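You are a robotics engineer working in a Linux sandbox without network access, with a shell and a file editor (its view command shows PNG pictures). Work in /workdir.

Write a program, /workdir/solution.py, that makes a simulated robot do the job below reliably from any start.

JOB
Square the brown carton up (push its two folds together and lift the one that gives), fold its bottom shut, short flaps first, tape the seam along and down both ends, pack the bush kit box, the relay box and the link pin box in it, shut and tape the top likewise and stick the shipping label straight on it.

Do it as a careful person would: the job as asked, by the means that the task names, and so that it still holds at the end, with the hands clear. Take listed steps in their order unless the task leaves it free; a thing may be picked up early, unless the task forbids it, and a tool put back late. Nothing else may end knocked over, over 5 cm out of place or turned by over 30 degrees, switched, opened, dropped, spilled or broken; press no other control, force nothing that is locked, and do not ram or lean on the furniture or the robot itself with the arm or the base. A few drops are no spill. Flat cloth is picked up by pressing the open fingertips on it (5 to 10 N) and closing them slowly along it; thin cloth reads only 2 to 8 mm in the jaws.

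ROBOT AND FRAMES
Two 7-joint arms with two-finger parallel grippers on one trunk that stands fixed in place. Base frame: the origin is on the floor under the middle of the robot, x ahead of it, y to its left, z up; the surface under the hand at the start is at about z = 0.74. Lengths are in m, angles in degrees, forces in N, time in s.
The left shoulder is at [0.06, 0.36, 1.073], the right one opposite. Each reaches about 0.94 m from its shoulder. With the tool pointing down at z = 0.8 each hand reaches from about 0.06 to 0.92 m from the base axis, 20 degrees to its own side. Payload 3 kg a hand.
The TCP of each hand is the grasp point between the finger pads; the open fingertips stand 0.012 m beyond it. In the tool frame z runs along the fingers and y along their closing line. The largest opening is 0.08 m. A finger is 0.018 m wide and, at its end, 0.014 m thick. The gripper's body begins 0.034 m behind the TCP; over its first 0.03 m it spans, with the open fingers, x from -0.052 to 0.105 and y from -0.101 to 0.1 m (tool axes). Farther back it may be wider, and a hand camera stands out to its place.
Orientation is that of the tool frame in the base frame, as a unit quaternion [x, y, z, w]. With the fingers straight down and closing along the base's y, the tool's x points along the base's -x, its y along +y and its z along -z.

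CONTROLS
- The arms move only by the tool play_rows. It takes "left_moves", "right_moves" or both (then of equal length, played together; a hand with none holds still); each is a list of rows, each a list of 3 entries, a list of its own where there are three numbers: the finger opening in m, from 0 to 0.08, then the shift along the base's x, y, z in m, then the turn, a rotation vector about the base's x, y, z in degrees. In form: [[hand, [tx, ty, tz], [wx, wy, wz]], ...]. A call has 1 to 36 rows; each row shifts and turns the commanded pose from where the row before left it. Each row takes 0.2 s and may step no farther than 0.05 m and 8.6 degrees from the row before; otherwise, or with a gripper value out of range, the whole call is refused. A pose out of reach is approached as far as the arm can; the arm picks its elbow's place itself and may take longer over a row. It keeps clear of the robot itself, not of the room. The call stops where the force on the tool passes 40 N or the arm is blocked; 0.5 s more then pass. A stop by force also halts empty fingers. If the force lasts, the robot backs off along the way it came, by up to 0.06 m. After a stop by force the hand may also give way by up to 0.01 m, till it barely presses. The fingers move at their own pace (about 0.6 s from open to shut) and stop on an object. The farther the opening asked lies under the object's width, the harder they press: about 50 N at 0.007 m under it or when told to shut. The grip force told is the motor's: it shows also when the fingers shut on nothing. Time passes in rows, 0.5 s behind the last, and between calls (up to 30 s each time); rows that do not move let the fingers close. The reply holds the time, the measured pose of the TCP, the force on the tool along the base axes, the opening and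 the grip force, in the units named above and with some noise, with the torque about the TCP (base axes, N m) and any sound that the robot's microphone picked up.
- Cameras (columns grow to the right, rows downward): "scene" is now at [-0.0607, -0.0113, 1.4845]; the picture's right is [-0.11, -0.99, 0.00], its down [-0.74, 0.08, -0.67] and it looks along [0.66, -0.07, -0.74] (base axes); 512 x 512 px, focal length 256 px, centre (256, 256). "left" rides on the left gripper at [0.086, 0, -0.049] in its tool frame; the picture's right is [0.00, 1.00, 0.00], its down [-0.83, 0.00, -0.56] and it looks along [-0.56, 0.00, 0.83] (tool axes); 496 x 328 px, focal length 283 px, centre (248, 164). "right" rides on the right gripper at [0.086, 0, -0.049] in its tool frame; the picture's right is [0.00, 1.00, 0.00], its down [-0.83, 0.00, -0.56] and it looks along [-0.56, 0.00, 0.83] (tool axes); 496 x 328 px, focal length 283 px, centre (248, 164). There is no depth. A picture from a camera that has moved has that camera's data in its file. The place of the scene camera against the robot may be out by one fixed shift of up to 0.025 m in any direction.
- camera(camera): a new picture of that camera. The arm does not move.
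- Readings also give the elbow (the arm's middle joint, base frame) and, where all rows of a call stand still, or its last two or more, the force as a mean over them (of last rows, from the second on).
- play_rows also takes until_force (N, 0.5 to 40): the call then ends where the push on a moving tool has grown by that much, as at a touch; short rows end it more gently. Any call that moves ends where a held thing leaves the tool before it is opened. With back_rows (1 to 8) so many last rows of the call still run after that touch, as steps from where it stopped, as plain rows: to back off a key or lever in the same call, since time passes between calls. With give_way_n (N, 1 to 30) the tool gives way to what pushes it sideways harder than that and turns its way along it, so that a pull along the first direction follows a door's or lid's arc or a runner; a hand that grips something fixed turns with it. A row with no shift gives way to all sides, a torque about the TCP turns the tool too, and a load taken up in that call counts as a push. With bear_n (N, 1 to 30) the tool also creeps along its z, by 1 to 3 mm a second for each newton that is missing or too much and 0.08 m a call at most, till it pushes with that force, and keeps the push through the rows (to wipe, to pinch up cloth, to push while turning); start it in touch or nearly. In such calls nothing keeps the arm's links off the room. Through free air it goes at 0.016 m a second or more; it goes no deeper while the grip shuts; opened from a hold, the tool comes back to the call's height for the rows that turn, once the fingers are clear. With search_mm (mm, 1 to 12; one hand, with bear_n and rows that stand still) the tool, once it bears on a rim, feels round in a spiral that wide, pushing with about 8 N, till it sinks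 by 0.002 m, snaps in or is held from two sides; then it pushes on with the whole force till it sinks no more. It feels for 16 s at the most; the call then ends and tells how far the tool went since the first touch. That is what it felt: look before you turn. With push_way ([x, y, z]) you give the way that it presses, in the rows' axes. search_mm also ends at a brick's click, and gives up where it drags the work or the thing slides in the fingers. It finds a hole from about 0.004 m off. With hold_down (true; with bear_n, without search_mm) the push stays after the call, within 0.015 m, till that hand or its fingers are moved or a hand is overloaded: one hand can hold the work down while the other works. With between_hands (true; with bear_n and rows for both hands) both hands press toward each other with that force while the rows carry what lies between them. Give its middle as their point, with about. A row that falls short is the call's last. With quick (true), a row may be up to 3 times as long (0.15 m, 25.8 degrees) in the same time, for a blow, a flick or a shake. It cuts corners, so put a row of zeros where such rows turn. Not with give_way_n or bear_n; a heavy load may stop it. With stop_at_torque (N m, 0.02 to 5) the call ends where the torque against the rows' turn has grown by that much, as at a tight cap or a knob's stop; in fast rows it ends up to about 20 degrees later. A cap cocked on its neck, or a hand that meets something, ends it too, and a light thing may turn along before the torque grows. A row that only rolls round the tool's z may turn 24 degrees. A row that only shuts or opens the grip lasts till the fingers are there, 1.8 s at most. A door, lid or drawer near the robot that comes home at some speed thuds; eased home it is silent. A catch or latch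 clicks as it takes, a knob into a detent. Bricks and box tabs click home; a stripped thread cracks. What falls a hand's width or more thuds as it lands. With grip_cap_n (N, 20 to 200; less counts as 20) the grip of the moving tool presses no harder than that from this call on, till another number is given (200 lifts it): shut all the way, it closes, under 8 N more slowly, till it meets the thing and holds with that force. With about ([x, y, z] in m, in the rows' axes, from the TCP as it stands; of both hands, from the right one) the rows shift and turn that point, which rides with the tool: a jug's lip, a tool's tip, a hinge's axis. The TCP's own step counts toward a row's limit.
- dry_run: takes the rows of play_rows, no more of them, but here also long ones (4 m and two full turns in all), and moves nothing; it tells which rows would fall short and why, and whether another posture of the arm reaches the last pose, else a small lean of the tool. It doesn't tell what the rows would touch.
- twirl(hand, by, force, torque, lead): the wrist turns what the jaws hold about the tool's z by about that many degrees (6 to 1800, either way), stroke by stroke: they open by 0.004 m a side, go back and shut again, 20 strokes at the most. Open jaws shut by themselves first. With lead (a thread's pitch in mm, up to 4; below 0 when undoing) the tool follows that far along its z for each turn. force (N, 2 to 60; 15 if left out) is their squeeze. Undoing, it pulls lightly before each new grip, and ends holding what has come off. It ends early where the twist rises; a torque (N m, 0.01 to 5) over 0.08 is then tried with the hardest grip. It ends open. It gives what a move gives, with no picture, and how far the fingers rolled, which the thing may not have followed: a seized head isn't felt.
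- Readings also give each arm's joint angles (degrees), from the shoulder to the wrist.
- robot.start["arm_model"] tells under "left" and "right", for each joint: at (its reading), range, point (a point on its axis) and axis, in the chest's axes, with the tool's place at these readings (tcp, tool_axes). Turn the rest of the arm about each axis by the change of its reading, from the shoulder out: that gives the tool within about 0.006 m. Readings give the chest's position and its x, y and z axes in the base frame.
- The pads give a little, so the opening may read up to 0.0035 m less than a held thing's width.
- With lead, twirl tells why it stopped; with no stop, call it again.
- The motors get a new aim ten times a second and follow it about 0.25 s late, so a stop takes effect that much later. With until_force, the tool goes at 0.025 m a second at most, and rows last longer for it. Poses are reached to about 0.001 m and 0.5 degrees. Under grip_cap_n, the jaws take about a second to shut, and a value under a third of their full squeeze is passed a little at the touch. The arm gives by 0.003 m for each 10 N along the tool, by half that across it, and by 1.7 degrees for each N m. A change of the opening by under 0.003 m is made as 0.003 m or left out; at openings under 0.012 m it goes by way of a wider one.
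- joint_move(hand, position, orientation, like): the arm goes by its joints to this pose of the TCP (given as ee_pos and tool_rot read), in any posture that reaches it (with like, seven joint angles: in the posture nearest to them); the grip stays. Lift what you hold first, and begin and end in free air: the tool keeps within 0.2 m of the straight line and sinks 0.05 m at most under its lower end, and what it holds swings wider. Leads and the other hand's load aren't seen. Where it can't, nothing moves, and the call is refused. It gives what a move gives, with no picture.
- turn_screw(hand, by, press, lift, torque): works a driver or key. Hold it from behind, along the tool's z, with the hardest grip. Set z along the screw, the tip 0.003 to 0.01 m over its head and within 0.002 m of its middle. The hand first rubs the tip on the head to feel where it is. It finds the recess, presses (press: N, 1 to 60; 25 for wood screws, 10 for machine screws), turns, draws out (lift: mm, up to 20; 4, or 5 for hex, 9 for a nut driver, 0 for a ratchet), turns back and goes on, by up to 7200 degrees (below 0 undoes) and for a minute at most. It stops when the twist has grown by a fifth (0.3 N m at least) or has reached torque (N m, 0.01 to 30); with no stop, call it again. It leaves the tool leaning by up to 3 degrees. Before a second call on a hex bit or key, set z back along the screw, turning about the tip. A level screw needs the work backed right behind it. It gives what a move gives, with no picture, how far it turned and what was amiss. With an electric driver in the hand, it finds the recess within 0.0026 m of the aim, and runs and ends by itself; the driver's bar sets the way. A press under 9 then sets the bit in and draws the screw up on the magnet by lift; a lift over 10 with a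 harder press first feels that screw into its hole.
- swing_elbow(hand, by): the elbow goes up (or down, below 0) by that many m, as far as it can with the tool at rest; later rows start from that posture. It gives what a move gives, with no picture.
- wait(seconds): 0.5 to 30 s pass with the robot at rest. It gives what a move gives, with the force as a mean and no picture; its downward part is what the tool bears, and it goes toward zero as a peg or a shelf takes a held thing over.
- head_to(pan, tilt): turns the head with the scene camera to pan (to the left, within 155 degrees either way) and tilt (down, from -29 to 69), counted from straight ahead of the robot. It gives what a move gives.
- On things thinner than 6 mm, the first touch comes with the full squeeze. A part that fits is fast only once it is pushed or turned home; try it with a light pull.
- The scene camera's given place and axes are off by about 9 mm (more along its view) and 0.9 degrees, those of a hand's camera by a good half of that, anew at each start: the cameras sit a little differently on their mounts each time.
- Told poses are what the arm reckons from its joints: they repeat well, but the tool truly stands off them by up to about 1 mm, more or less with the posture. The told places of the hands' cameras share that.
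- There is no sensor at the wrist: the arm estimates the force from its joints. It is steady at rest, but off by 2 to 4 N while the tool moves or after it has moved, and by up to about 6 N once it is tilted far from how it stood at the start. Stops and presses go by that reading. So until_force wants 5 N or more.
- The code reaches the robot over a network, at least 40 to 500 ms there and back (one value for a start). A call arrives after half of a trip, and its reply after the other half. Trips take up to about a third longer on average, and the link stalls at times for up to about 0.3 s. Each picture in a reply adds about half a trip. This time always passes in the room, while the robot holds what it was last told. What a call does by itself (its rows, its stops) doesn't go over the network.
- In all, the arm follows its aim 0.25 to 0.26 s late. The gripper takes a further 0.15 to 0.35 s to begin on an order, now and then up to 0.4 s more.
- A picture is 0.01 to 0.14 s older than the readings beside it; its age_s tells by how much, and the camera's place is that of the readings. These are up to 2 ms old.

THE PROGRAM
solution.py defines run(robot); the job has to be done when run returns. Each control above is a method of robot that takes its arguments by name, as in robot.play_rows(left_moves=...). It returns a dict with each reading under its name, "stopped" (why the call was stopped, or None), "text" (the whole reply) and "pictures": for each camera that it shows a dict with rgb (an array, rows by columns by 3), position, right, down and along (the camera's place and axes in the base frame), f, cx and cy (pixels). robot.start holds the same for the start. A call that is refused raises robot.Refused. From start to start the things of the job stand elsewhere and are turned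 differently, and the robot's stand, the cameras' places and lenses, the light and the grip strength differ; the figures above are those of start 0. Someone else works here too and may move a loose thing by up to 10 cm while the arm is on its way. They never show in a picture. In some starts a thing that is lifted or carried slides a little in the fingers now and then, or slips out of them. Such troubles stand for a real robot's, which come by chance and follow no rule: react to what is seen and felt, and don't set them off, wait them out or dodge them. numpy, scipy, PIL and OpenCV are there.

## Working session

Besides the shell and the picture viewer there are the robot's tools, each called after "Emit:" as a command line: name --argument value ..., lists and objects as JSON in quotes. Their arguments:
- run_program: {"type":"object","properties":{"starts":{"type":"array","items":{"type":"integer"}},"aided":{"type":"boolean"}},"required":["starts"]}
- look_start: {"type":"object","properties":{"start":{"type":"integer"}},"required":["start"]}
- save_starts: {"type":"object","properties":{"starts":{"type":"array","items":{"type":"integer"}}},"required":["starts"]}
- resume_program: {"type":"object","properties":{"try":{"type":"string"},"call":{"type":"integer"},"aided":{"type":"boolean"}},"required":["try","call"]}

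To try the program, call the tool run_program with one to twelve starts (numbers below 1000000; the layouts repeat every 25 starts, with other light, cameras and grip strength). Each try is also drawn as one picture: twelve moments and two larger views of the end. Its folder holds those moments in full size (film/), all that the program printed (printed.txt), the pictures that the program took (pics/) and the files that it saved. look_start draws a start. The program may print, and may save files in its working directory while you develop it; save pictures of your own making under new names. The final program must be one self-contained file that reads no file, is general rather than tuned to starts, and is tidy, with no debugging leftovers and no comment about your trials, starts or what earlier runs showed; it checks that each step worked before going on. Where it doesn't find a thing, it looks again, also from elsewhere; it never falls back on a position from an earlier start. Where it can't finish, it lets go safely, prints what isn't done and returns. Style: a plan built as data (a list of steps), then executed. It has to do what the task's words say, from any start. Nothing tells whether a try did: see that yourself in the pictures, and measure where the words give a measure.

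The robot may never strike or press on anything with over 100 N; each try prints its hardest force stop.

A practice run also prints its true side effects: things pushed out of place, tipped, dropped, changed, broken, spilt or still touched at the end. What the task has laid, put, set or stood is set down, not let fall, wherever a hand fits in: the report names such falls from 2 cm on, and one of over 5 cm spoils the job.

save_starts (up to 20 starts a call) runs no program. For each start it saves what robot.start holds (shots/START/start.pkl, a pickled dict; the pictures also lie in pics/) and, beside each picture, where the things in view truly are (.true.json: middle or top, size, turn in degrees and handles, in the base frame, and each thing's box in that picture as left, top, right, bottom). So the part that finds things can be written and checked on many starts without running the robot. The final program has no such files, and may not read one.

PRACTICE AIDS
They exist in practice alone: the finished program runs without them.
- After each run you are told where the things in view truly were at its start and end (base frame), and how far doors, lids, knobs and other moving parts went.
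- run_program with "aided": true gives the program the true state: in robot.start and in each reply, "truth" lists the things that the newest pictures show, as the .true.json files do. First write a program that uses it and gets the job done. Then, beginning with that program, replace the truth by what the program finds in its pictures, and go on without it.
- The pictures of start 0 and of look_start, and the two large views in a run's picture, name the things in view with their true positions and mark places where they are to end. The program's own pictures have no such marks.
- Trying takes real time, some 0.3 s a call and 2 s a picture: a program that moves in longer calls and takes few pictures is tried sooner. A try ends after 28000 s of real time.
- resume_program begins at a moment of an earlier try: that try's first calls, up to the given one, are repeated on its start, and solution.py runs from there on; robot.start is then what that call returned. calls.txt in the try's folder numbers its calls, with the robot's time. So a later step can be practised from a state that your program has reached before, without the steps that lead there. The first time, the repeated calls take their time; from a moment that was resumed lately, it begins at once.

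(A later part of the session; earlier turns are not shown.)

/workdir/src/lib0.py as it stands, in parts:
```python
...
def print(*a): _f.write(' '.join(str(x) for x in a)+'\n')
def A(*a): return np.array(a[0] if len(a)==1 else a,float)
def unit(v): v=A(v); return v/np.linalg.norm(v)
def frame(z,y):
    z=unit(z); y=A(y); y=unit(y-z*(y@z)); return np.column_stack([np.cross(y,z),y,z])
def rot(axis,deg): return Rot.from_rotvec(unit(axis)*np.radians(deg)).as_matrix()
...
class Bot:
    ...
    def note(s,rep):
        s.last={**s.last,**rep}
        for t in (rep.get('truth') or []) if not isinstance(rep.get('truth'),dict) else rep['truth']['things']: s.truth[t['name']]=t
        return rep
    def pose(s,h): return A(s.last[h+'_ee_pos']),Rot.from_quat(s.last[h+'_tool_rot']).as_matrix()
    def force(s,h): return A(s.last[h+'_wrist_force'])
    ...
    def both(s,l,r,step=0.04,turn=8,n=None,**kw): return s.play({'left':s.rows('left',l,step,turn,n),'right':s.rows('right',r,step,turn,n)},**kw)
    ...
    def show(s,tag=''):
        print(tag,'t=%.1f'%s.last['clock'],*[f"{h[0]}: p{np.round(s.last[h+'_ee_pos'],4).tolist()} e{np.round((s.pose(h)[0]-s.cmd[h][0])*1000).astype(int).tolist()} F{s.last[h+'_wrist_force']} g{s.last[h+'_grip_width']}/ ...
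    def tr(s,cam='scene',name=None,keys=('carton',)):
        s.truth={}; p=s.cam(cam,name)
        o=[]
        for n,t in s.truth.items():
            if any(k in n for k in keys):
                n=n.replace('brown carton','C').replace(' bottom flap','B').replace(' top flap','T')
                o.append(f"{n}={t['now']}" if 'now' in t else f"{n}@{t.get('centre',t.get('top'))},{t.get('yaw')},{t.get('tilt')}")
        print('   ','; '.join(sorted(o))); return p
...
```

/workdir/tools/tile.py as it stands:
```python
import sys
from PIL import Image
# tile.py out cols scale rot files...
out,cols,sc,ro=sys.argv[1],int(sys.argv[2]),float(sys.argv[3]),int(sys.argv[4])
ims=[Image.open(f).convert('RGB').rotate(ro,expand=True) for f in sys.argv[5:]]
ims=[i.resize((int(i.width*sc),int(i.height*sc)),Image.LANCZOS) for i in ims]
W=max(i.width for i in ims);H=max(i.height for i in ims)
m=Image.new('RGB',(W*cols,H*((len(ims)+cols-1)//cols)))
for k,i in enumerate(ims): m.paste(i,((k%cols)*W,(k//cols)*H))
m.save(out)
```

View /workdir/start0/pics/000_scene.png

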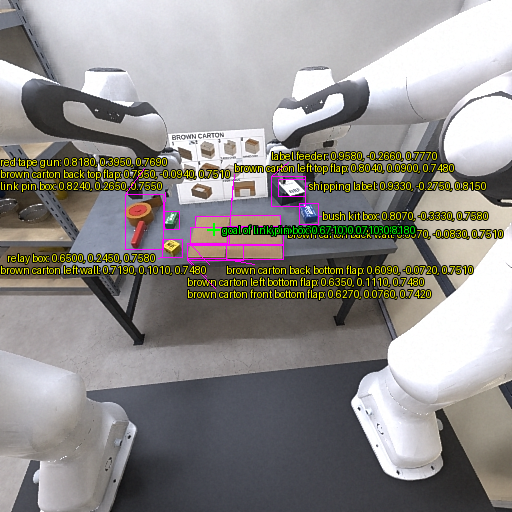

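```bash
cd /workdir && ls view runs/*/ | head -150; cat src/ex6.py
```

```text
runs/003_start0/:
board0.png
board1.png
board2.png
calls.txt
feed0.png
feed1.png
film
film.png
gun0.png
gun1.png
gun2.png
pics
printed.txt
solution.py

runs/004_start0/:
calls.txt
film
film.png
pics
printed.txt
solution.py

runs/005_start0/:
calls.txt
film
film.png
pics
printed.txt
solution.py

runs/006_start0/:
calls.txt
film
film.png
log.txt
pics
printed.txt
solution.py

runs/007_start0/:
calls.txt
film
film.png
log.txt
pics
printed.txt
solution.py

runs/008_start0/:
calls.txt
film
film.png
g0.png
g1.png
g2.png
log.txt
pics
printed.txt
solution.py
t0.png
t1.png
t2.png
t2b.png
t3.png

runs/009_start0/:
calls.txt
film
film.png
g1.png
g2.png
log.txt
pics
printed.txt
r0.png
solution.py

runs/010_start0/:
calls.txt
film
film.png
g1.png
g2.png
log.txt
pics
printed.txt
s0.png
s1.png
solution.py

runs/011_start0/:
calls.txt
film
film.png
log.txt
pics
printed.txt
s0.png
s1.png
solution.py

runs/012_start0/:
c0.png
c35.png
c45.png
c60.png
c70.png
c80.png
calls.txt
film
film.png
log.txt
pics
printed.txt
solution.py

runs/013_start0/:
c0.png
c1.png
calls.txt
film
film.png
log.txt
pics
printed.txt
solution.py

runs/014_start0/:
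calls.txt
film
film.png
log.txt
pics
printed.txt
solution.py

view:
a.png
b.png
m.png
H=DOWN; GP=A(-0.05,-0.0185,0); RO=A(0.141,-0.05,0)
def gp(roller,d,psi):
    G=gunframe(d,psi); return roller+G@(GP-RO),G@H
def run(robot):
    b=Bot(robot)
    d=A(np.cos(np.radians(-7)),np.sin(np.radians(-7)),0)
    r=A(0.719,0.101,0.755+0.0125)-0.03*d
    def L(tag):
        print(tag,np.round(b.pose('left')[0],4),np.round((b.pose('left')[0]-b.cmd['left'][0])*1000),b.last['left_wrist_force'],b.last['left_ft_torque'],b.last['left_grip_width'],[l for l in b.last['text'].split('\n') if not l.startswith(('left_','right_','chest','head','clock'))])
    b.go('left',gp(r+Z*0.02,d,-36)); L('over')
    for k in range(14):
        b.go('left',gp(r+Z*(0.006-0.002*k),d,-36),(None,None),(None,None)); L('dn%d'%k)
        if b.force('left')[2]>4: break
    r=r+Z*(0.006-0.002*k)
    b.go('left',gp(r+0.015*d,d,-36),step=0.005); L('mv')
    b.go('left',gp(r+0.03*d,d,-10),step=0.005,turn=3); L('mv')
    for k in range(3):
        b.go('left',(b.cmd['left'][0]+0.02*d,None),step=0.005); L('mv%d'%k)
    b.go('right',(b.cmd['right'][0]+Z*0.08,None,0.08))
    b.go('right',b.aim(A(0.68,-0.10,0.90),r+0.04*d)); b.tr('right','c0',keys=('gun','tape'))
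    b.go('left',(b.cmd['left'][0]+Z*0.03,None),step=0.005); L('up');  b.tr('right','c1',keys=('gun','tape'))
```

```bash
cd /workdir && python tools/tile.py view/a.png 2 1.9 180 runs/003_start0/board0.png runs/003_start0/board1.png runs/003_start0/board2.png runs/003_start0/gun0.png runs/003_start0/gun1.png runs/003_start0/gun2.png
```

```text
(no output)
```

View /workdir/view/a.png

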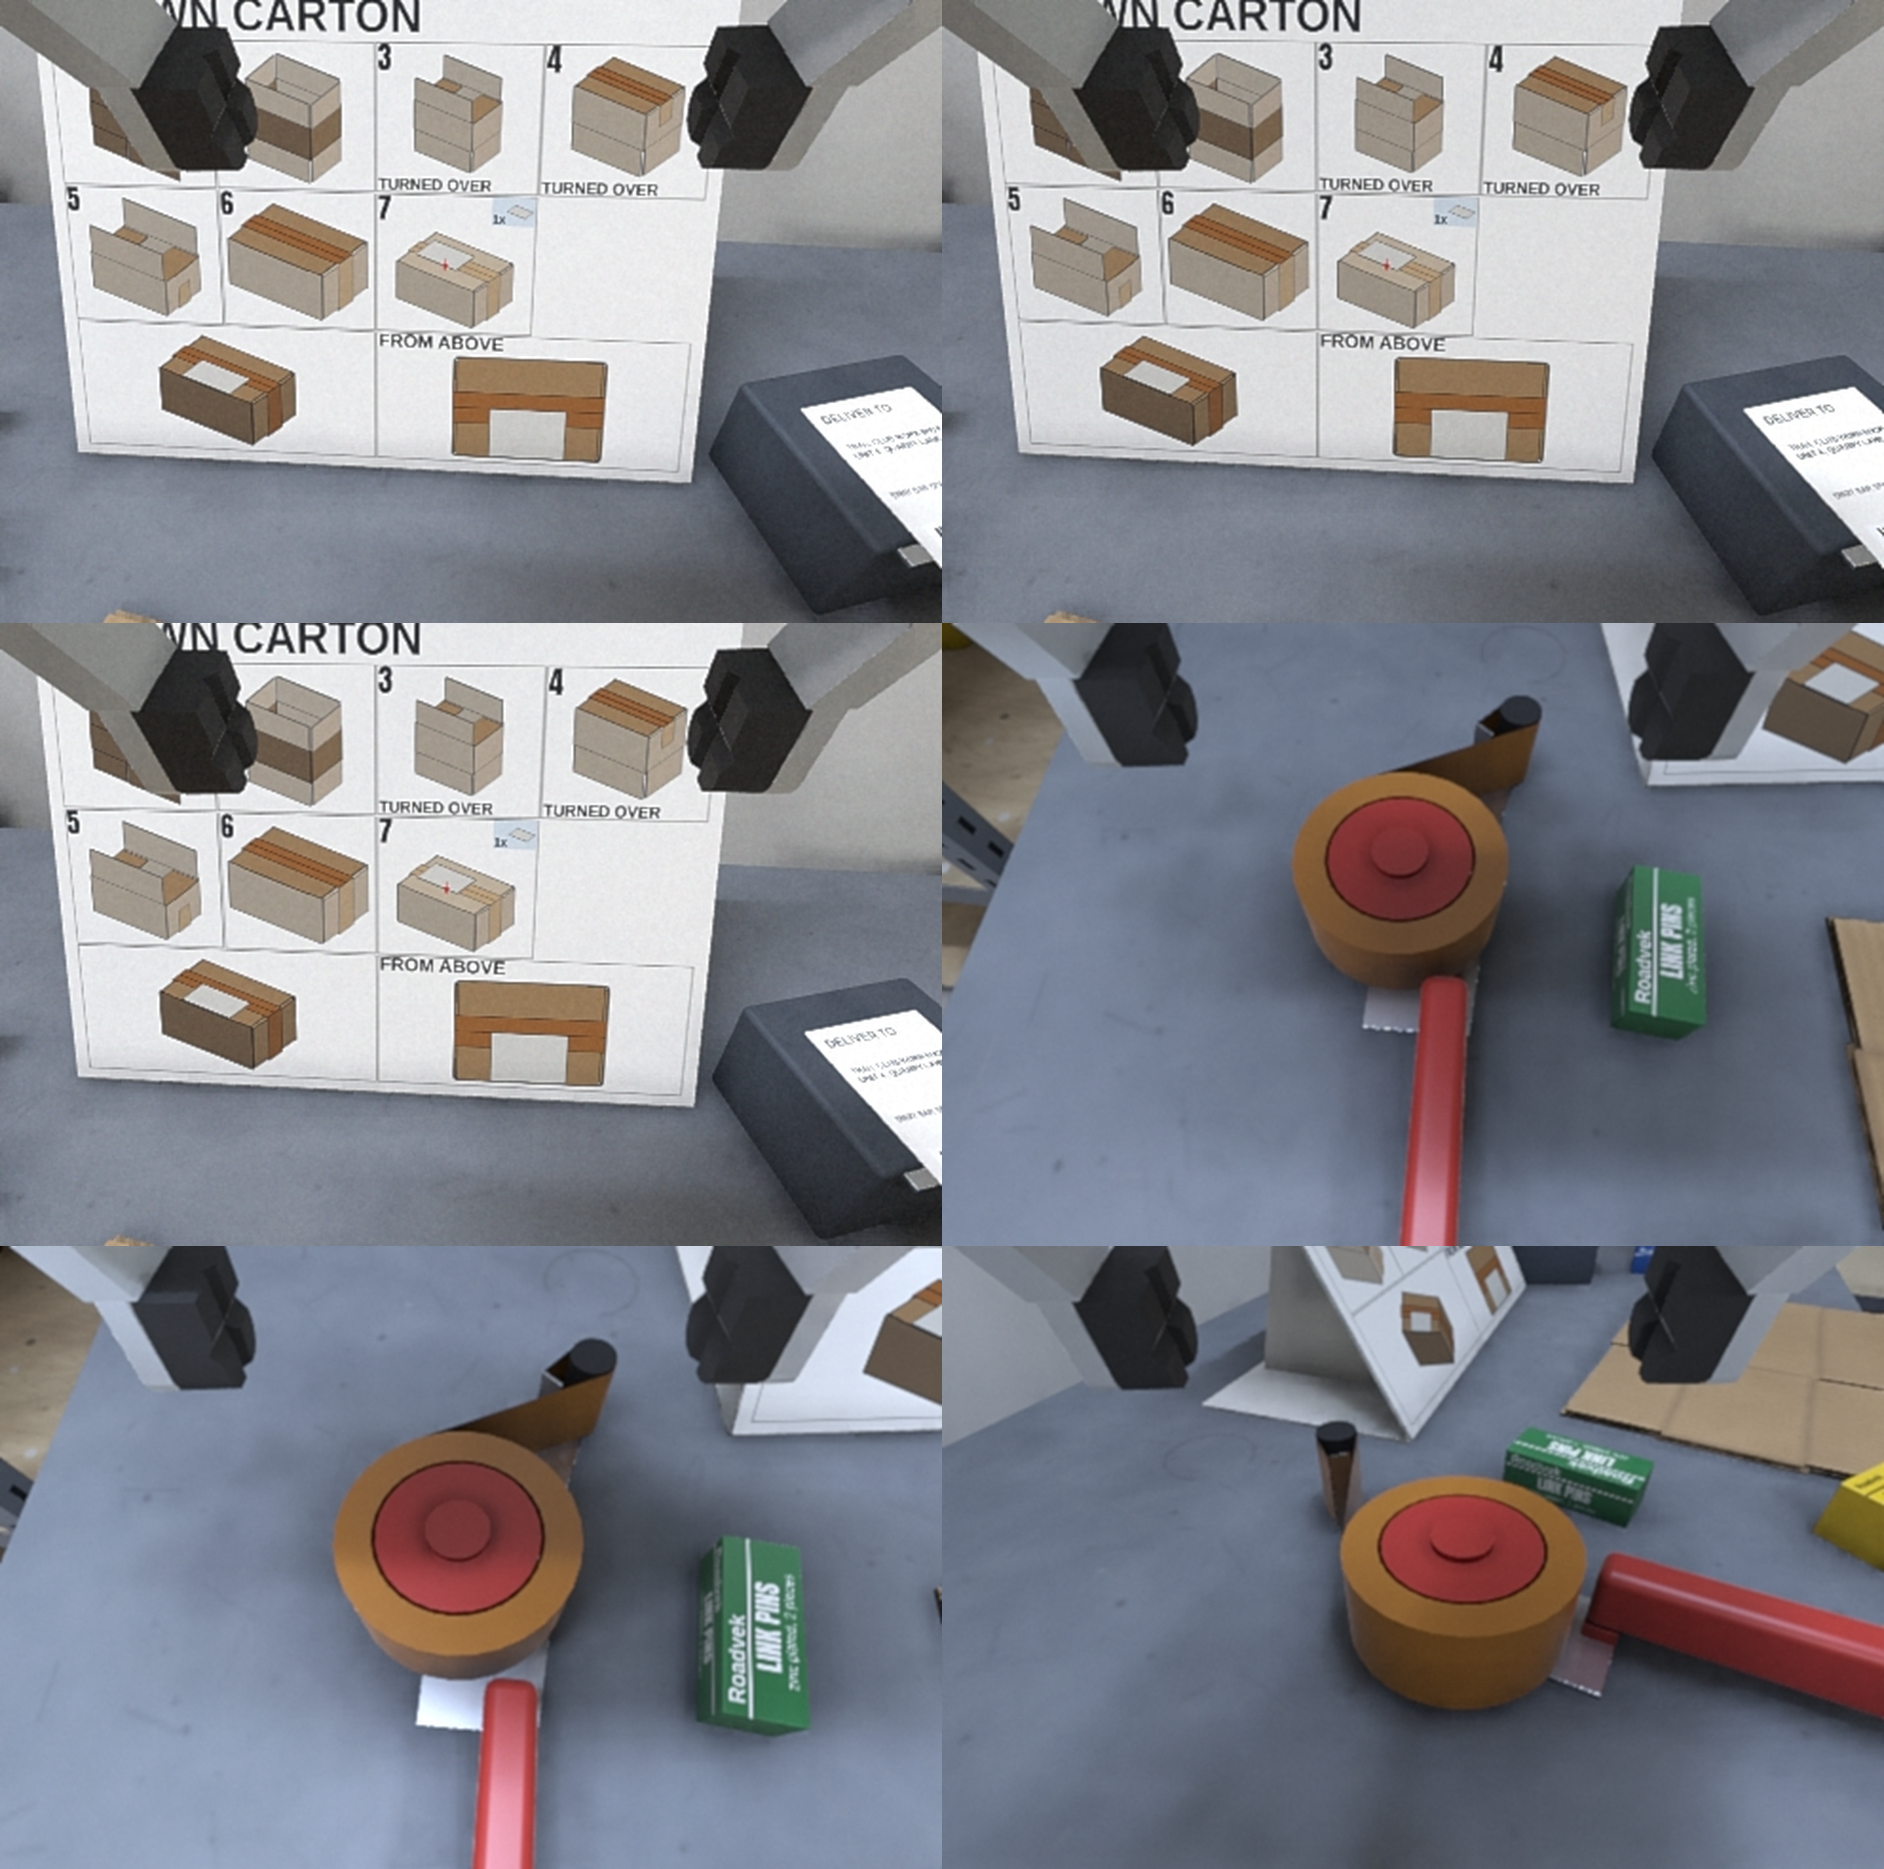

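```bash
cd /workdir && cat > src/ex8.py <<'E'
u=A(np.cos(np.radians(-97)),np.sin(np.radians(-97)),0); a=np.cross(Z,u)
c=A(0.715,0.066,0.743); K=c+0.11*u
RL0=frame(-Z,np.cross(-Z,-u)); RR0=frame(-Z,np.cross(-Z,-u))
def poses(th,ph,F,tl,tr):
    t,p=np.radians(th),np.radians(ph)
    Lf=K+0.22*(-np.cos(p)*u+np.sin(p)*Z); Rf=K+0.15*(np.cos(t-p)*u+np.sin(t-p)*Z)
    dg=unit(Rf-Lf); RL=rot(a,-tl)@RL0; RR=rot(a,tr)@RR0
    return (Lf+RL@A(0.009,0,-0.0105)+dg*F/1700,RL),(Rf+RR@A(-0.009,0,-0.0052)-dg*F/1700,RR)
def level(th): t=np.radians(th); return np.degrees(np.arctan2(0.15*np.sin(t),0.22+0.15*np.cos(t)))
def run(robot):
    b=Bot(robot)
    b.note(robot.head_to(pan=0,tilt=42))
    print((rot(a,-20)@RL0)[:,2],(rot(a,20)@RR0)[:,2])
    l,r=poses(2,0,-15,0,0)
    b.both([(l[0]+Z*0.1,l[1],0.06),l],[(r[0]+Z*0.1,r[1],0.06),r]); b.show('down')
    def to(th,ph,F,tl,tr,n=4,look=True):
        l,r=poses(th,ph,F,tl,tr); b.both([l],[r],n=n)
        print('th',th,'ph',round(ph),*[f"{h} F {b.force(h)@u:.1f} {b.force(h)[2]:.1f} e {(b.pose(h)[0]-b.cmd[h][0])@u*1000:.1f} {(b.pose(h)[0]-b.cmd[h][0])[2]*1000:.1f};" for h in('left','right')])
        if look: b.tr(name='s%d'%th,keys=('wall',))
    to(2,0,28,0,0,8); to(6,0,28,0,0); to(12,0,20,0,0); to(25,0,12,0,0); to(40,6,9,3,3); to(55,16,8,8,10)
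    for th,tl,tr in((70,12,16),(90,20,22),(105,26,26)): to(th,level(th),7,tl,tr)
    to(90,level(90),6,20,22); to(75,20,4,16,16); to(60,12,2,10,10);to(50,5,1,5,5); to(40,0,0,0,0)
    b.both([(b.cmd['left'][0]-0.02*u+0.03*Z,None)],[(b.cmd['right'][0]+0.03*u,None)],step=0.01); b.tr()
E
cat src/lib0.py src/kin.py src/ex8.py > solution.py
```

```text
(no output)
```

Emit:
run_program --starts '[0]' --aided true

```text
start 0: the program ran to its end; ended at 34 s after 32 calls; force stops 0; side effects: none; picture: runs/015_start0/film.png
truly, at the start (base frame, m): bush kit box middle [0.807, -0.333, 0.758], turned 5.0 degrees; brown carton inside top [0.671, 0.071, 0.818], turned -97.0 degrees; relay box middle [0.65, 0.245, 0.758], turned -128.0 degrees; link pin box middle [0.824, 0.265, 0.755], turned -10.0 degrees; shipping label middle [0.933, -0.275, 0.815], turned -71.0 degrees; brown carton back bottom flap middle [0.609, -0.072, 0.751], turned to 0.0 degrees (shut 90.0, open 0.0); brown carton back wall middle [0.697, -0.083, 0.751], turned to 178.0 degrees (shut 90.0, open 0.0); brown carton left bottom flap middle [0.635, 0.111, 0.748], turned to 0.0 degrees (shut 90.0, open 0.0); brown carton back top flap middle [0.785, -0.094, 0.751], turned to 0.0 degrees (shut 90.0, open 0.0); brown carton front bottom flap middle [0.627, 0.076, 0.742], turned to 0.0 degrees (shut 90.0, open 0.0); brown carton left wall middle [0.719, 0.101, 0.748], turned to 2.0 degrees (shut 90.0, open 0.0); brown carton left top flap middle [0.804, 0.09, 0.748], turned to 0.0 degrees (shut 90.0, open 0.0); brown carton front top flap middle [0.803, 0.055, 0.742], turned to 0.0 degrees (shut 90.0, open 0.0); label feeder middle [0.958, -0.266, 0.777], turned -71.0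 degrees; red tape gun middle [0.818, 0.395, 0.769], turned -4.0 degrees
truly, at the end (base frame, m): brown carton middle [0.715, 0.064, 0.742], turned -97.0 degrees; bush kit box middle [0.807, -0.333, 0.758], turned 5.0 degrees; brown carton inside top [0.67, 0.069, 0.818], turned -97.0 degrees; relay box middle [0.65, 0.245, 0.758], turned -128.0 degrees; link pin box middle [0.824, 0.265, 0.755], turned -10.0 degrees; shipping label middle [0.933, -0.275, 0.815], turned -71.0 degrees; brown carton left wall middle [0.722, 0.123, 0.8], turned to 46.7 degrees (shut 90.0, open 0.0); brown carton left bottom flap middle [0.638, 0.134, 0.8], turned to 0.0 degrees (shut 90.0, open 0.0); brown carton left top flap middle [0.806, 0.113, 0.8], turned to 0.0 degrees (shut 90.0, open 0.0); brown carton right bottom flap middle [0.61, -0.087, 0.797], turned to 0.0 degrees (shut 90.0, open 0.0); brown carton back wall middle [0.702, -0.038, 0.855], turned to 133.3 degrees (shut 90.0, open 0.0); brown carton front bottom flap middle [0.627, 0.075, 0.742], turned to 0.1 degrees (shut 90.0, open 0.0); brown carton front top flap middle [0.803, 0.053, 0.742], turned to 0.1 degrees (shut 90.0, open 0.0); brown carton back top flap middle [0.79, -0.049, 0.855], turned to 0.1 degrees (shut 90.0, open 0.0); brown carton back bottom flap middle [0.614, -0.027, 0.855], turned to 0.1 degrees (shut 90.0, open 0.0); red tape gun middle [0.818, 0.395, 0.769], turned -4.0 degrees
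truly, parts that move: brown carton back bottom flap turns from 90 (shut) to 0 (open) degrees: 0 at the start, 0 to 0.1 on the way, 0.1 at the end; brown carton back wall turns from 90 (shut) to 0 (open) degrees: 178 at the start, 71.6 to 178 on the way, 133.3 at the end; brown carton left bottom flap turns from 90 (shut) to 0 (open) degrees: 0 at the start, 0 to 0 on the way, 0 at the end; brown carton back top flap turns from 90 (shut) to 0 (open) degrees: 0 at the start, 0 to 0.1 on the way, 0.1 at the end; brown carton front bottom flap turns from 90 (shut) to 0 (open) degrees: 0 at the start, 0 to 0.1 on the way, 0.1 at the end; brown carton left wall turns from 90 (shut) to 0 (open) degrees: 2 at the start, 2 to 108.4 on the way, 46.7 at the end; brown carton left top flap turns from 90 (shut) to 0 (open) degrees: 0 at the start, 0 to 0 on the way, 0 at the end; brown carton front top flap turns from 90 (shut) to 0 (open) degrees: 0 at the start, 0 to 0.1 on the way, 0.1 at the end
```

```bash
cd /workdir && tools/L
```

```text
/workdir/runs/015_start0/
[-0.04168177 -0.33947078 -0.93969262] [ 0.04168177  0.33947078 -0.93969262]
down t=5.0 l: p[0.7304, 0.1934, 0.7554] e[0, 1, 2] F[-1.2, -0.8, -0.6] g0.0601/0.0 r: p[0.6813, -0.2094, 0.7543] e[0, 0, 1] F[-0.4, -1.0, 0.4] g0.0601/0.0
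th 2 ph 0 left F -26.5 1.1 e -17.3 1.2; right F 26.8 4.4 e 15.5 -0.0;
    C back wall=178.0; C left wall=2.0
th 6 ph 0 left F -26.9 0.1 e -17.7 0.3; right F 27.5 0.8 e 15.5 -1.4;
    C back wall=174.8; C left wall=5.2
th 12 ph 0 left F -19.6 -1.3 e -12.8 -0.1; right F 19.2 0.3 e 11.5 0.3;
    C back wall=167.9; C left wall=12.2
th 25 ph 0 left F -11.1 -2.0 e -7.6 -0.5; right F 9.7 1.1 e 6.1 1.1;
    C back wall=152.7; C left wall=27.3
th 40 ph 6 left F -6.6 -3.1 e -5.6 0.1; right F 7.0 1.2 e 4.2 1.4;
    C back wall=137.2; C left wall=42.8
th 55 ph 16 left F -3.8 -3.0 e -4.6 0.0; right F 3.0 -0.6 e 2.4 1.5;
    C back wall=121.5; C left wall=58.5; C right wall=58.5
th 70 ph 27 left F -3.8 -1.5 e -2.9 0.4; right F 1.3 -2.8 e 0.5 0.5;
    C back wall=105.6; C left wall=74.4; C right wall=74.4
th 90 ph 34 left F -2.4 -2.7 e -1.1 0.2; right F 1.6 -1.5 e 1.2 0.3;
    C back wall=86.0; C left wall=94.1; C right wall=94.0
th 105 ph 39 left F -3.2 -3.9 e -1.8 0.9; right F 2.9 -2.4 e 0.4 0.5;
    C back wall=71.6; C left wall=108.4; C right wall=108.4
th 90 ph 34 left F -0.2 -1.4 e -1.4 0.3; right F 0.1 -2.0 e 0.1 0.3;
    C back wall=85.7; C left wall=94.3; C right wall=94.3
th 75 ph 20 left F 0.5 0.1 e -1.9 0.3; right F -2.0 -1.5 e 0.8 0.4;
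    C back wall=121.4; C left wall=58.6; C right wall=58.6
th 60 ph 12 left F 2.0 -0.4 e -1.7 1.0; right F 0.5 -1.6 e 0.5 0.6;
    C back wall=128.7; C left wall=51.3
th 50 ph 5 left F 0.3 1.2 e -1.5 0.6; right F 0.2 -0.4 e 0.7 0.4;
    C back wall=132.3; C left wall=47.7
th 40 ph 0 left F 0.7 -0.1 e -1.5 0.4; right F -0.4 0.6 e 0.5 0.1;
    C back wall=133.3; C left wall=46.7
    C back wall=133.3; C backB=0.1; C backT=0.1; C frontB=0.1; C frontT=0.1; C inside@[0.67, 0.069, 0.818],-97.0,None; C left wall=46.7; C leftB=0.0; C leftT=0.0; C rightB=0.0; C@[0.715, 0.064, 0.742],-97.0,0
```

```bash
cd /workdir && cat > tools/crop.py <<'E'
import sys
from PIL import Image
# crop.py out cols scale l t r b files...
out,cols,sc=sys.argv[1],int(sys.argv[2]),float(sys.argv[3]); box=tuple(map(int,sys.argv[4:8]))
ims=[Image.open(f).convert('RGB').crop(box) for f in sys.argv[8:]]
ims=[i.resize((int(i.width*sc),int(i.height*sc)),Image.LANCZOS) for i in ims]
W=max(i.width for i in ims);H=max(i.height for i in ims)
m=Image.new('RGB',(W*cols,H*((len(ims)+cols-1)//cols)))
for k,i in enumerate(ims): m.paste(i,((k%cols)*W,(k//cols)*H))
m.save(out)
E
r=runs/015_start0; python tools/crop.py view/a.png 2 2.5 110 130 400 330 $r/s55.png $r/s70.png $r/s105.png $r/s75.png; cat $r/calls.txt | cut -c1-100
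```

```text
1 1.2 s head_to
2 5.0 s play_rows
3 7.2 s play_rows
4 7.3 s camera
5 9.0 s play_rows
6 9.1 s camera
7 10.7 s play_rows
8 10.8 s camera
9 12.5 s play_rows
10 12.6 s camera
11 14.2 s play_rows
12 14.4 s camera
13 16.0 s play_rows
14 16.1 s camera
15 17.8 s play_rows
16 17.9 s camera
17 19.5 s play_rows
18 19.6 s camera
19 21.3 s play_rows
20 21.4 s camera
21 23.8 s play_rows
22 23.9 s camera
23 26.3 s play_rows
24 26.4 s camera
25 28.0 s play_rows
26 28.1 s camera
27 29.8 s play_rows
28 29.9 s camera
29 31.6 s play_rows
30 31.7 s camera
31 33.3 s play_rows
32 33.4 s camera
```

View /workdir/view/a.png

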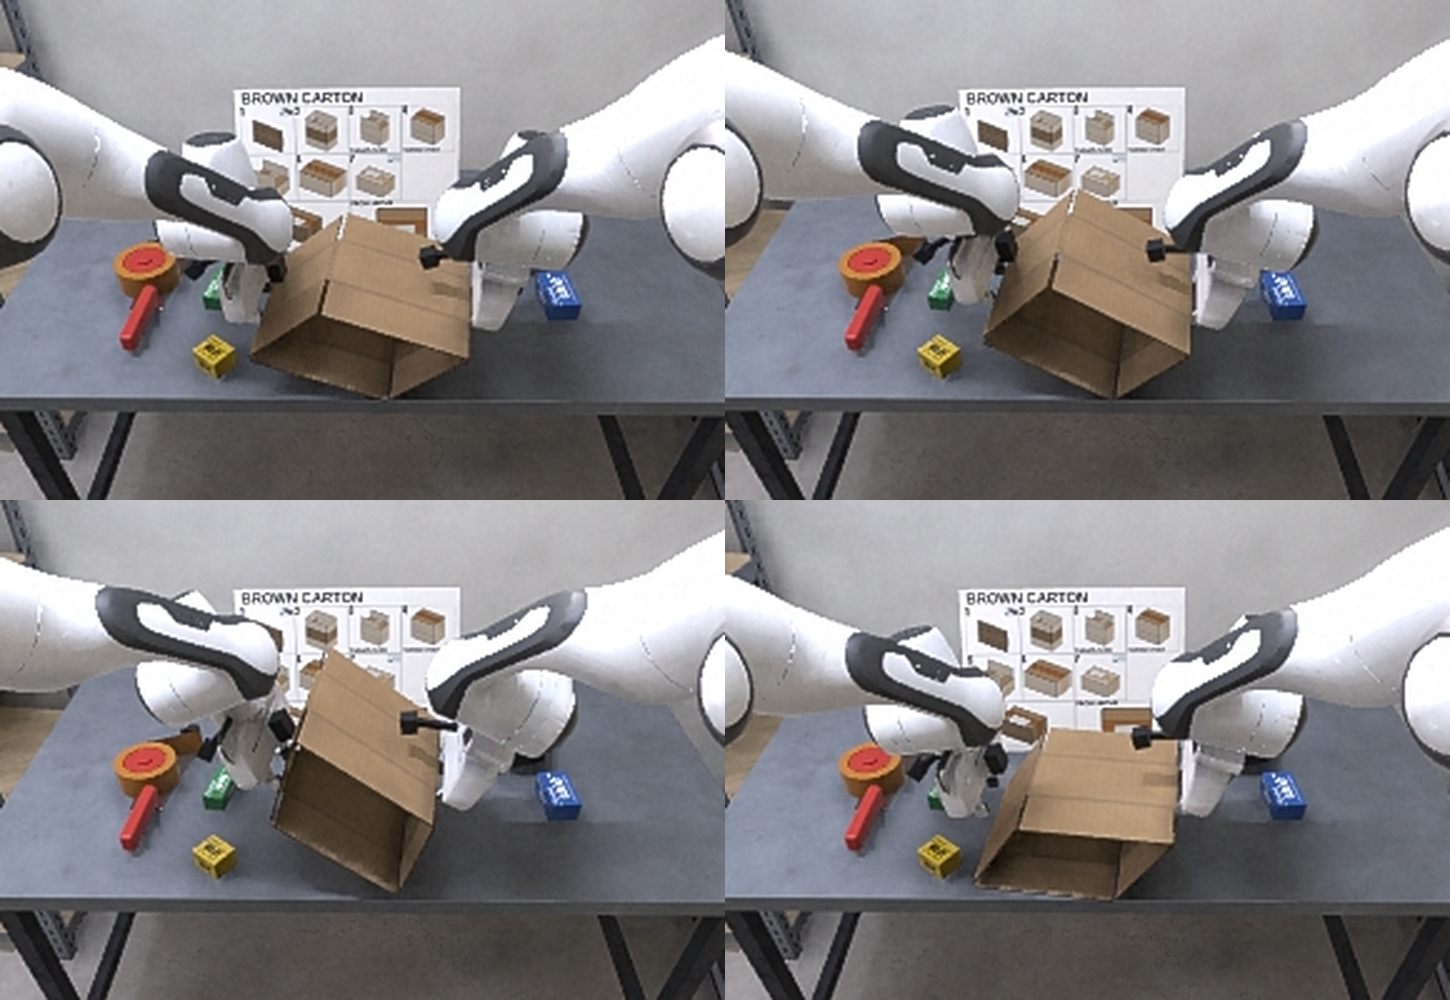

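```bash
cd /workdir && python - <<'E'
s=open('src/ex8.py').read()
i=s.index("def run")
s=s[:i]+'''def run(robot):
    b=Bot(robot); b.grip={'left':0.06,'right':0.06}
    def to(th,ph,F,tl,tr,n=4,look=True):
        l,r=poses(th,ph,F,tl,tr); b.both([l],[r],n=n)
        print('th',th,'ph',round(ph),*[f"{h} F {b.force(h)@u:.1f} {b.force(h)[2]:.1f} e {(b.pose(h)[0]-b.cmd[h][0])@u*1000:.1f} {(b.pose(h)[0]-b.cmd[h][0])[2]*1000:.1f};" for h in('left','right')])
        if look: b.tr(name='s%d'%th,keys=('left wall',))
    for k in range(3):
        b.note(robot.wait(seconds=10)); b.show()
    to(90,level(90),8,20,22); to(80,22,6,16,16); to(70,10,6,10,10);to(65,0,4,5,5); to(55,0,0,0,0); to(45,0,0,0,0)
    for k in range(3):
        b.note(robot.wait(seconds=3)); b.tr(keys=('left wall',))
'''
open('src/ex9.py','w').write(s)
E
cat src/lib0.py src/kin.py src/ex9.py > solution.py
```

```text
(no output)
```

Emit:
resume_program --try "015_start0" --call 20 --aided true

```text
start 0: the program ran to its end; ended at 75 s after 21 calls; force stops 0; side effects: parcel left is still touched; picture: runs/016_start0/film.png
truly, at the start (base frame, m): bush kit box middle [0.807, -0.333, 0.758], turned 5.0 degrees; brown carton inside top [0.671, 0.071, 0.818], turned -97.0 degrees; relay box middle [0.65, 0.245, 0.758], turned -128.0 degrees; link pin box middle [0.824, 0.265, 0.755], turned -10.0 degrees; shipping label middle [0.933, -0.275, 0.815], turned -71.0 degrees; brown carton back bottom flap middle [0.609, -0.072, 0.751], turned to 0.0 degrees (shut 90.0, open 0.0); brown carton back wall middle [0.697, -0.083, 0.751], turned to 178.0 degrees (shut 90.0, open 0.0); brown carton left bottom flap middle [0.635, 0.111, 0.748], turned to 0.0 degrees (shut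 90.0, open 0.0); brown carton back top flap middle [0.785, -0.094, 0.751], turned to 0.0 degrees (shut 90.0, open 0.0); brown carton front bottom flap middle [0.627, 0.076, 0.742], turned to 0.0 degrees (shut 90.0, open 0.0); brown carton left wall middle [0.719, 0.101, 0.748], turned to 2.0 degrees (shut 90.0, open 0.0); brown carton left top flap middle [0.804, 0.09, 0.748], turned to 0.0 degrees (shut 90.0, open 0.0); brown carton front top flap middle [0.803, 0.055, 0.742], turned to 0.0 degrees (shut 90.0, open 0.0); label feeder middle [0.958, -0.266, 0.777], turned -71.0 degrees; red tape gun middle [0.818, 0.395, 0.769], turned -4.0 degrees
truly, at the end (base frame, m): brown carton middle [0.713, 0.063, 0.742], turned -97.0 degrees; bush kit box middle [0.807, -0.333, 0.758], turned 5.0 degrees; brown carton inside top [0.669, 0.069, 0.818], turned -97.0 degrees; relay box middle [0.65, 0.245, 0.758], turned -128.0 degrees; link pin box middle [0.824, 0.265, 0.755], turned -10.0 degrees; shipping label middle [0.933, -0.275, 0.815], turned -71.0 degrees; brown carton left wall middle [0.721, 0.126, 0.802], turned to 49.8 degrees (shut 90.0, open 0.0); brown carton left top flap middle [0.805, 0.115, 0.802], turned to 0.0 degrees (shut 90.0, open 0.0); brown carton left bottom flap middle [0.637, 0.136, 0.802], turned to 0.0 degrees (shut 90.0, open 0.0); brown carton right bottom flap middle [0.609, -0.085, 0.8], turned to 0.0 degrees (shut 90.0, open 0.0); brown carton back wall middle [0.701, -0.033, 0.86], turned to 130.2 degrees (shut 90.0, open 0.0); brown carton front top flap middle [0.802, 0.052, 0.742], turned to 0.0 degrees (shut 90.0, open 0.0); brown carton front bottom flap middle [0.625, 0.074, 0.742], turned to 0.0 degrees (shut 90.0, open 0.0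); brown carton back top flap middle [0.79, -0.044, 0.86], turned to 0.1 degrees (shut 90.0, open 0.0); brown carton back bottom flap middle [0.613, -0.022, 0.86], turned to 0.1 degrees (shut 90.0, open 0.0); red tape gun middle [0.818, 0.395, 0.769], turned -4.0 degrees
truly, parts that move: brown carton back bottom flap turns from 90 (shut) to 0 (open) degrees: 0 at the start, 0 to 0.1 on the way, 0.1 at the end; brown carton back wall turns from 90 (shut) to 0 (open) degrees: 178 at the start, 70 to 178 on the way, 130.2 at the end; brown carton left bottom flap turns from 90 (shut) to 0 (open) degrees: 0 at the start, 0 to 0 on the way, 0 at the end; brown carton back top flap turns from 90 (shut) to 0 (open) degrees: 0 at the start, 0 to 0.1 on the way, 0.1 at the end; brown carton front bottom flap turns from 90 (shut) to 0 (open) degrees: 0 at the start, 0 to 0 on the way, 0 at the end; brown carton left wall turns from 90 (shut) to 0 (open) degrees: 2 at the start, 2 to 110 on the way, 49.8 at the end; brown carton left top flap turns from 90 (shut) to 0 (open) degrees: 0 at the start, 0 to 0 on the way, 0 at the end; brown carton front top flap turns from 90 (shut) to 0 (open) degrees: 0 at the start, 0 to 0 on the way, 0 at the end
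```

```bash
cd /workdir && tools/L
```

```text
/workdir/runs/016_start0/
 t=32.1 l: p[0.723, 0.138, 0.8865] e[0, 0, 0] F[-0.1, 2.8, -3.5] g0.0601/0.1 r: p[0.694, -0.1097, 0.8818] e[0, 0, 0] F[-1.3, -2.0, -2.4] g0.0601/0.1
 t=42.7 l: p[0.723, 0.1379, 0.8865] e[0, 0, 0] F[-0.1, 2.8, -3.5] g0.0601/0.0 r: p[0.694, -0.1097, 0.8818] e[0, 0, 0] F[-1.2, -2.1, -2.4] g0.0601/0.1
 t=53.3 l: p[0.723, 0.1379, 0.8865] e[0, 0, 0] F[-0.1, 2.7, -3.6] g0.0601/0.0 r: p[0.694, -0.1097, 0.8818] e[0, 0, 0] F[-1.2, -2.0, -2.4] g0.0601/0.0
th 90 ph 34 left F -0.3 -0.9 e 0.6 0.1; right F -1.9 -2.9 e 0.6 -0.3;
    C left wall=95.6
th 80 ph 22 left F 0.9 -0.4 e 1.0 0.2; right F -1.0 -2.7 e 0.3 -0.4;
    C left wall=63.7
th 70 ph 10 left F 0.8 -0.5 e 1.4 -0.0; right F -0.2 -2.7 e 0.2 -0.0;
    C left wall=63.3
th 65 ph 0 left F -13.0 19.8 e -6.0 12.2; right F 12.3 -1.6 e 6.0 -0.8;
    C left wall=63.6
th 55 ph 0 left F -7.6 11.6 e -3.2 6.8; right F 3.3 -2.4 e 2.1 -1.1;
    C left wall=54.2
th 45 ph 0 left F -1.4 0.2 e 0.8 0.1; right F -1.9 -1.0 e -0.2 -0.1;
    C left wall=49.8
    C left wall=49.8
    C left wall=49.8
    C left wall=49.8
```

```bash
cd /workdir && python - <<'E'
s=open('src/ex8.py').read()
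i=s.index("def run")
s=s[:i]+'''
def poses2(th,ph,F,tl,tr,sl,sr,k):
    t,p=np.radians(th),np.radians(ph)
    f=-np.cos(p)*u+np.sin(p)*Z
    Lf=K+(0.22-sl)*f; Rf=K+0.15*(np.cos(t-p)*u+np.sin(t-p)*Z)+sr*f
    dg=unit(Rf-Lf); RL=rot(a,-tl)@RL0; RR=rot(a,tr)@RR0
    return (Lf+RL@A(0.009*k,0,-0.0105*k-0.014*(1-k))+dg*F/1700,RL),(Rf+RR@A(-0.009*k,0,-0.0052*k-0.014*(1-k))-dg*F/1700,RR)
def run(robot):
    b=Bot(robot); b.grip={'left':0.06,'right':0.06}
    def to(th,ph,F,tl,tr,sl,sr,k,n=5,look=True):
        l,r=poses2(th,ph,F,tl,tr,sl,sr,k); b.both([l],[r],n=n)
        print('th',th,'ph',round(ph),*[f"{h} F {b.force(h)@u:.1f} {b.force(h)[2]:.1f} e {(b.pose(h)[0]-b.cmd[h][0])@u*1000:.1f} {(b.pose(h)[0]-b.cmd[h][0])[2]*1000:.1f};" for h in('left','right')],b.last['left_joint angles'],b.last['right_joint angles'])
        if look: b.tr(name='s%d_%d'%(th,ph),keys=('left wall',))
    to(115,46,7,40,42,0,0,0.9)
    to(128,55,7,52,56,0,0,0.6)
    to(140,64,7,62,66,0.005,0.005,0.3)
    to(152,73,7,72,74,0.015,0.015,0)
    to(162,80,7,78,78,0.025,0.025,0)
    to(170,84,7,80,80,0.03,0.03,0)
    to(150,78,7,78,78,0.03,0.03,0)
    to(130,75,5,78,78,0.03,0.05,0)
    to(110,75,3,78,78,0.03,0.08,0)
    to(95,80,0,78,78,0.03,0.12,0)
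    to(90,90,-10,78,78,0.03,0.15,0)
    b.both([(b.cmd['left'][0]-0.03*u,None)],[(b.cmd['right'][0]+0.03*u,None)],step=0.01); b.tr(name='end')
'''
open('src/ex9.py','w').write(s)
E
cat src/lib0.py src/kin.py src/ex9.py > solution.py
```

```text
(no output)
```

Emit:
resume_program --try "015_start0" --call 20 --aided true

```text
start 0: the program ran to its end; ended at 43 s after 24 calls; force stops 4, the hardest at 62 N; side effects: parcel is still touched; parcel back top is still touched; parcel right top is still touched; picture: runs/017_start0/film.png
truly, at the start (base frame, m): bush kit box middle [0.807, -0.333, 0.758], turned 5.0 degrees; brown carton inside top [0.671, 0.071, 0.818], turned -97.0 degrees; relay box middle [0.65, 0.245, 0.758], turned -128.0 degrees; link pin box middle [0.824, 0.265, 0.755], turned -10.0 degrees; shipping label middle [0.933, -0.275, 0.815], turned -71.0 degrees; brown carton back bottom flap middle [0.609, -0.072, 0.751], turned to 0.0 degrees (shut 90.0, open 0.0); brown carton back wall middle [0.697, -0.083, 0.751], turned to 178.0 degrees (shut 90.0, open 0.0); brown carton left bottom flap middle [0.635, 0.111, 0.748], turned to 0.0 degrees (shut 90.0, open 0.0); brown carton back top flap middle [0.785, -0.094, 0.751], turned to 0.0 degrees (shut 90.0, open 0.0); brown carton front bottom flap middle [0.627, 0.076, 0.742], turned to 0.0 degrees (shut 90.0, open 0.0); brown carton left wall middle [0.719, 0.101, 0.748], turned to 2.0 degrees (shut 90.0, open 0.0); brown carton left top flap middle [0.804, 0.09, 0.748], turned to 0.0 degrees (shut 90.0, open 0.0); brown carton front top flap middle [0.803, 0.055, 0.742], turned to 0.0 degrees (shut 90.0, open 0.0); label feeder middle [0.958, -0.266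, 0.777], turned -71.0 degrees; red tape gun middle [0.818, 0.395, 0.769], turned -4.0 degrees
truly, at the end (base frame, m): brown carton middle [0.631, -0.049, 0.852], turned -72.0 degrees; bush kit box middle [0.807, -0.333, 0.758], turned 5.0 degrees; relay box middle [0.65, 0.245, 0.758], turned -128.0 degrees; link pin box middle [0.824, 0.265, 0.755], turned -10.0 degrees; shipping label middle [0.933, -0.275, 0.815], turned -71.0 degrees; brown carton right top flap middle [0.705, -0.177, 0.838], turned to 1.4 degrees (shut 90.0, open 0.0); brown carton front top flap middle [0.714, -0.063, 0.88], turned to -0.0 degrees (shut 90.0, open 0.0); brown carton left top flap middle [0.665, -0.052, 1.018], turned to 0.0 degrees (shut 90.0, open 0.0); brown carton back top flap middle [0.663, -0.169, 0.979], turned to -0.0 degrees (shut 90.0, open 0.0); brown carton right wall middle [0.625, -0.165, 0.811], turned to 101.6 degrees (shut 90.0, open 0.0); brown carton left wall middle [0.585, -0.039, 0.992], turned to 101.6 degrees (shut 90.0, open 0.0); brown carton back wall middle [0.58, -0.155, 0.951], turned to 78.4 degrees (shut 90.0, open 0.0); brown carton right bottom flap middle [0.546, -0.152, 0.784], turned to -0.0 degrees (shut 90.0, open 0.0); brown carton front bottom flap middle [0.547, -0.035, 0.824], turned to 0.0 degrees (shut 90.0, open 0.0); brown carton left bottom flap middle [0.506, -0.026, 0.965], turned to 0.0 degrees (shut 90.0, open 0.0); brown carton back bottom flap middle [0.497, -0.141, 0.923], turned to 0.0 degrees (shut 90.0, open 0.0)
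truly, parts that move: brown carton back bottom flap turns from 90 (shut) to 0 (open) degrees: 0 at the start, 0 to 0 on the way, 0 at the end; brown carton back wall turns from 90 (shut) to 0 (open) degrees: 178 at the start, 45 to 178 on the way, 78.4 at the end; brown carton left bottom flap turns from 90 (shut) to 0 (open) degrees: 0 at the start, 0 to 0 on the way, 0 at the end; brown carton back top flap turns from 90 (shut) to 0 (open) degrees: 0 at the start, 0 to 0 on the way, -0 at the end; brown carton front bottom flap turns from 90 (shut) to 0 (open) degrees: 0 at the start, 0 to 0 on the way, 0 at the end; brown carton left wall turns from 90 (shut) to 0 (open) degrees: 2 at the start, 2 to 135 on the way, 101.6 at the end; brown carton left top flap turns from 90 (shut) to 0 (open) degrees: 0 at the start, 0 to 0 on the way, 0 at the end; brown carton front top flap turns from 90 (shut) to 0 (open) degrees: 0 at the start, 0 to 0.1 on the way, -0 at the end
```

```bash
cd /workdir && tools/L
```

```text
/workdir/runs/017_start0/
th 115 ph 46 left F -1.8 -2.8 e 0.5 0.2; right F 0.1 -2.6 e 0.4 -0.3; [-19.0, 45.4, 39.1, 94.3, 18.0, 46.3, -99.7] [-4.5, 36.0, 23.9, 105.5, 48.6, 34.4, 71.0]
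    C left wall=122.2
th 128 ph 55 left F -4.5 -2.8 e -0.9 0.4; right F 2.9 -4.3 e 1.5 -0.5; [-23.1, 48.4, 45.2, 93.9, 27.3, 47.8, -106.2] [-13.3, 40.1, 32.1, 104.6, 61.8, 38.3, 56.4]
    C left wall=135.0
th 140 ph 64 left F -31.8 6.9 e -17.7 4.4; right F 28.6 -12.7 e 18.6 -4.7; [-26.2, 52.7, 50.1, 92.1, 32.3, 49.7, -110.0] [-19.0, 43.0, 35.6, 104.0, 67.6, 43.5, 48.6]
    C left wall=135.0
STOP stopped in row 3 (right hand): the force on the tool passed its limit at 46 N (the readings are from after the stop); the commande
th 152 ph 73 left F -3.3 -2.2 e 0.0 0.0; right F 1.2 -4.1 e 0.0 0.0; [-26.8, 54.6, 51.3, 91.1, 33.4, 50.4, -111.2] [-20.2, 43.6, 35.9, 103.8, 68.3, 45.4, 47.2]
    C left wall=135.0
STOP stopped in row 4 (left hand): the force on the tool passed its limit at 62 N (the readings are from after the stop); the commanded
th 162 ph 80 left F -4.9 -2.4 e 0.0 0.0; right F 3.0 -5.0 e 0.0 0.0; [-27.9, 58.6, 53.7, 89.5, 35.5, 51.6, -113.9] [-22.3, 44.5, 36.6, 103.5, 69.9, 48.0, 44.6]
    C left wall=135.0
STOP stopped in row 3 (left hand): the force on the tool passed its limit at 58 N (the readings are from after the stop); the commanded
th 170 ph 84 left F -7.5 -2.2 e 0.0 0.0; right F 6.9 -5.1 e 0.0 0.0; [-28.0, 61.2, 54.5, 87.7, 36.0, 53.1, -114.6] [-23.2, 45.5, 36.8, 102.4, 69.9, 50.7, 43.8]
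    C left wall=135.0
STOP stopped in row 4 (left hand): the force on the tool passed its limit at 52 N (the readings are from after the stop); the commanded
th 150 ph 78 left F -2.9 -3.2 e 0.0 0.0; right F 2.8 -4.4 e 0.0 0.0; [-27.8, 63.0, 55.4, 87.2, 36.7, 53.3, -115.5] [-24.5, 45.2, 37.1, 103.3, 70.6, 52.2, 42.8]
    C left wall=135.0
th 130 ph 75 left F -31.4 0.9 e -19.6 0.4; right F 28.8 -6.4 e 18.2 -3.3; [-27.3, 64.8, 56.4, 88.5, 37.8, 50.8, -117.9] [-27.8, 43.5, 37.8, 105.9, 71.7, 55.0, 42.0]
    C left wall=135.0
th 110 ph 75 left F -9.7 -2.3 e -4.1 0.4; right F 4.2 -3.7 e 3.3 -0.8; [-26.8, 64.8, 57.1, 89.7, 38.8, 48.6, -118.4] [-29.4, 43.5, 37.3, 107.2, 72.0, 56.4, 40.6]
    C left wall=135.0
th 95 ph 80 left F -3.5 -2.4 e -0.5 -0.5; right F 1.5 -2.5 e 0.8 0.2; [-25.4, 64.9, 57.8, 89.8, 39.6, 46.6, -118.2] [-31.0, 43.3, 36.4, 107.9, 71.3, 58.1, 40.0]
    C left wall=132.3
th 90 ph 90 left F -4.2 -3.3 e -0.6 -0.1; right F 0.1 -2.7 e 0.9 0.0; [-22.9, 65.2, 58.4, 89.1, 40.0, 44.3, -117.7] [-33.1, 43.5, 34.7, 108.2, 69.5, 60.7, 39.4]
    C left wall=126.0
    C back wall=78.4; C backB=0.0; C backT=-0.0; C frontB=0.0; C frontT=-0.0; C left wall=101.6; C leftB=0.0; C leftT=0.0; C right wall=101.6; C rightB=-0.0; C@[0.631, -0.049, 0.852],-72.0,60
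```

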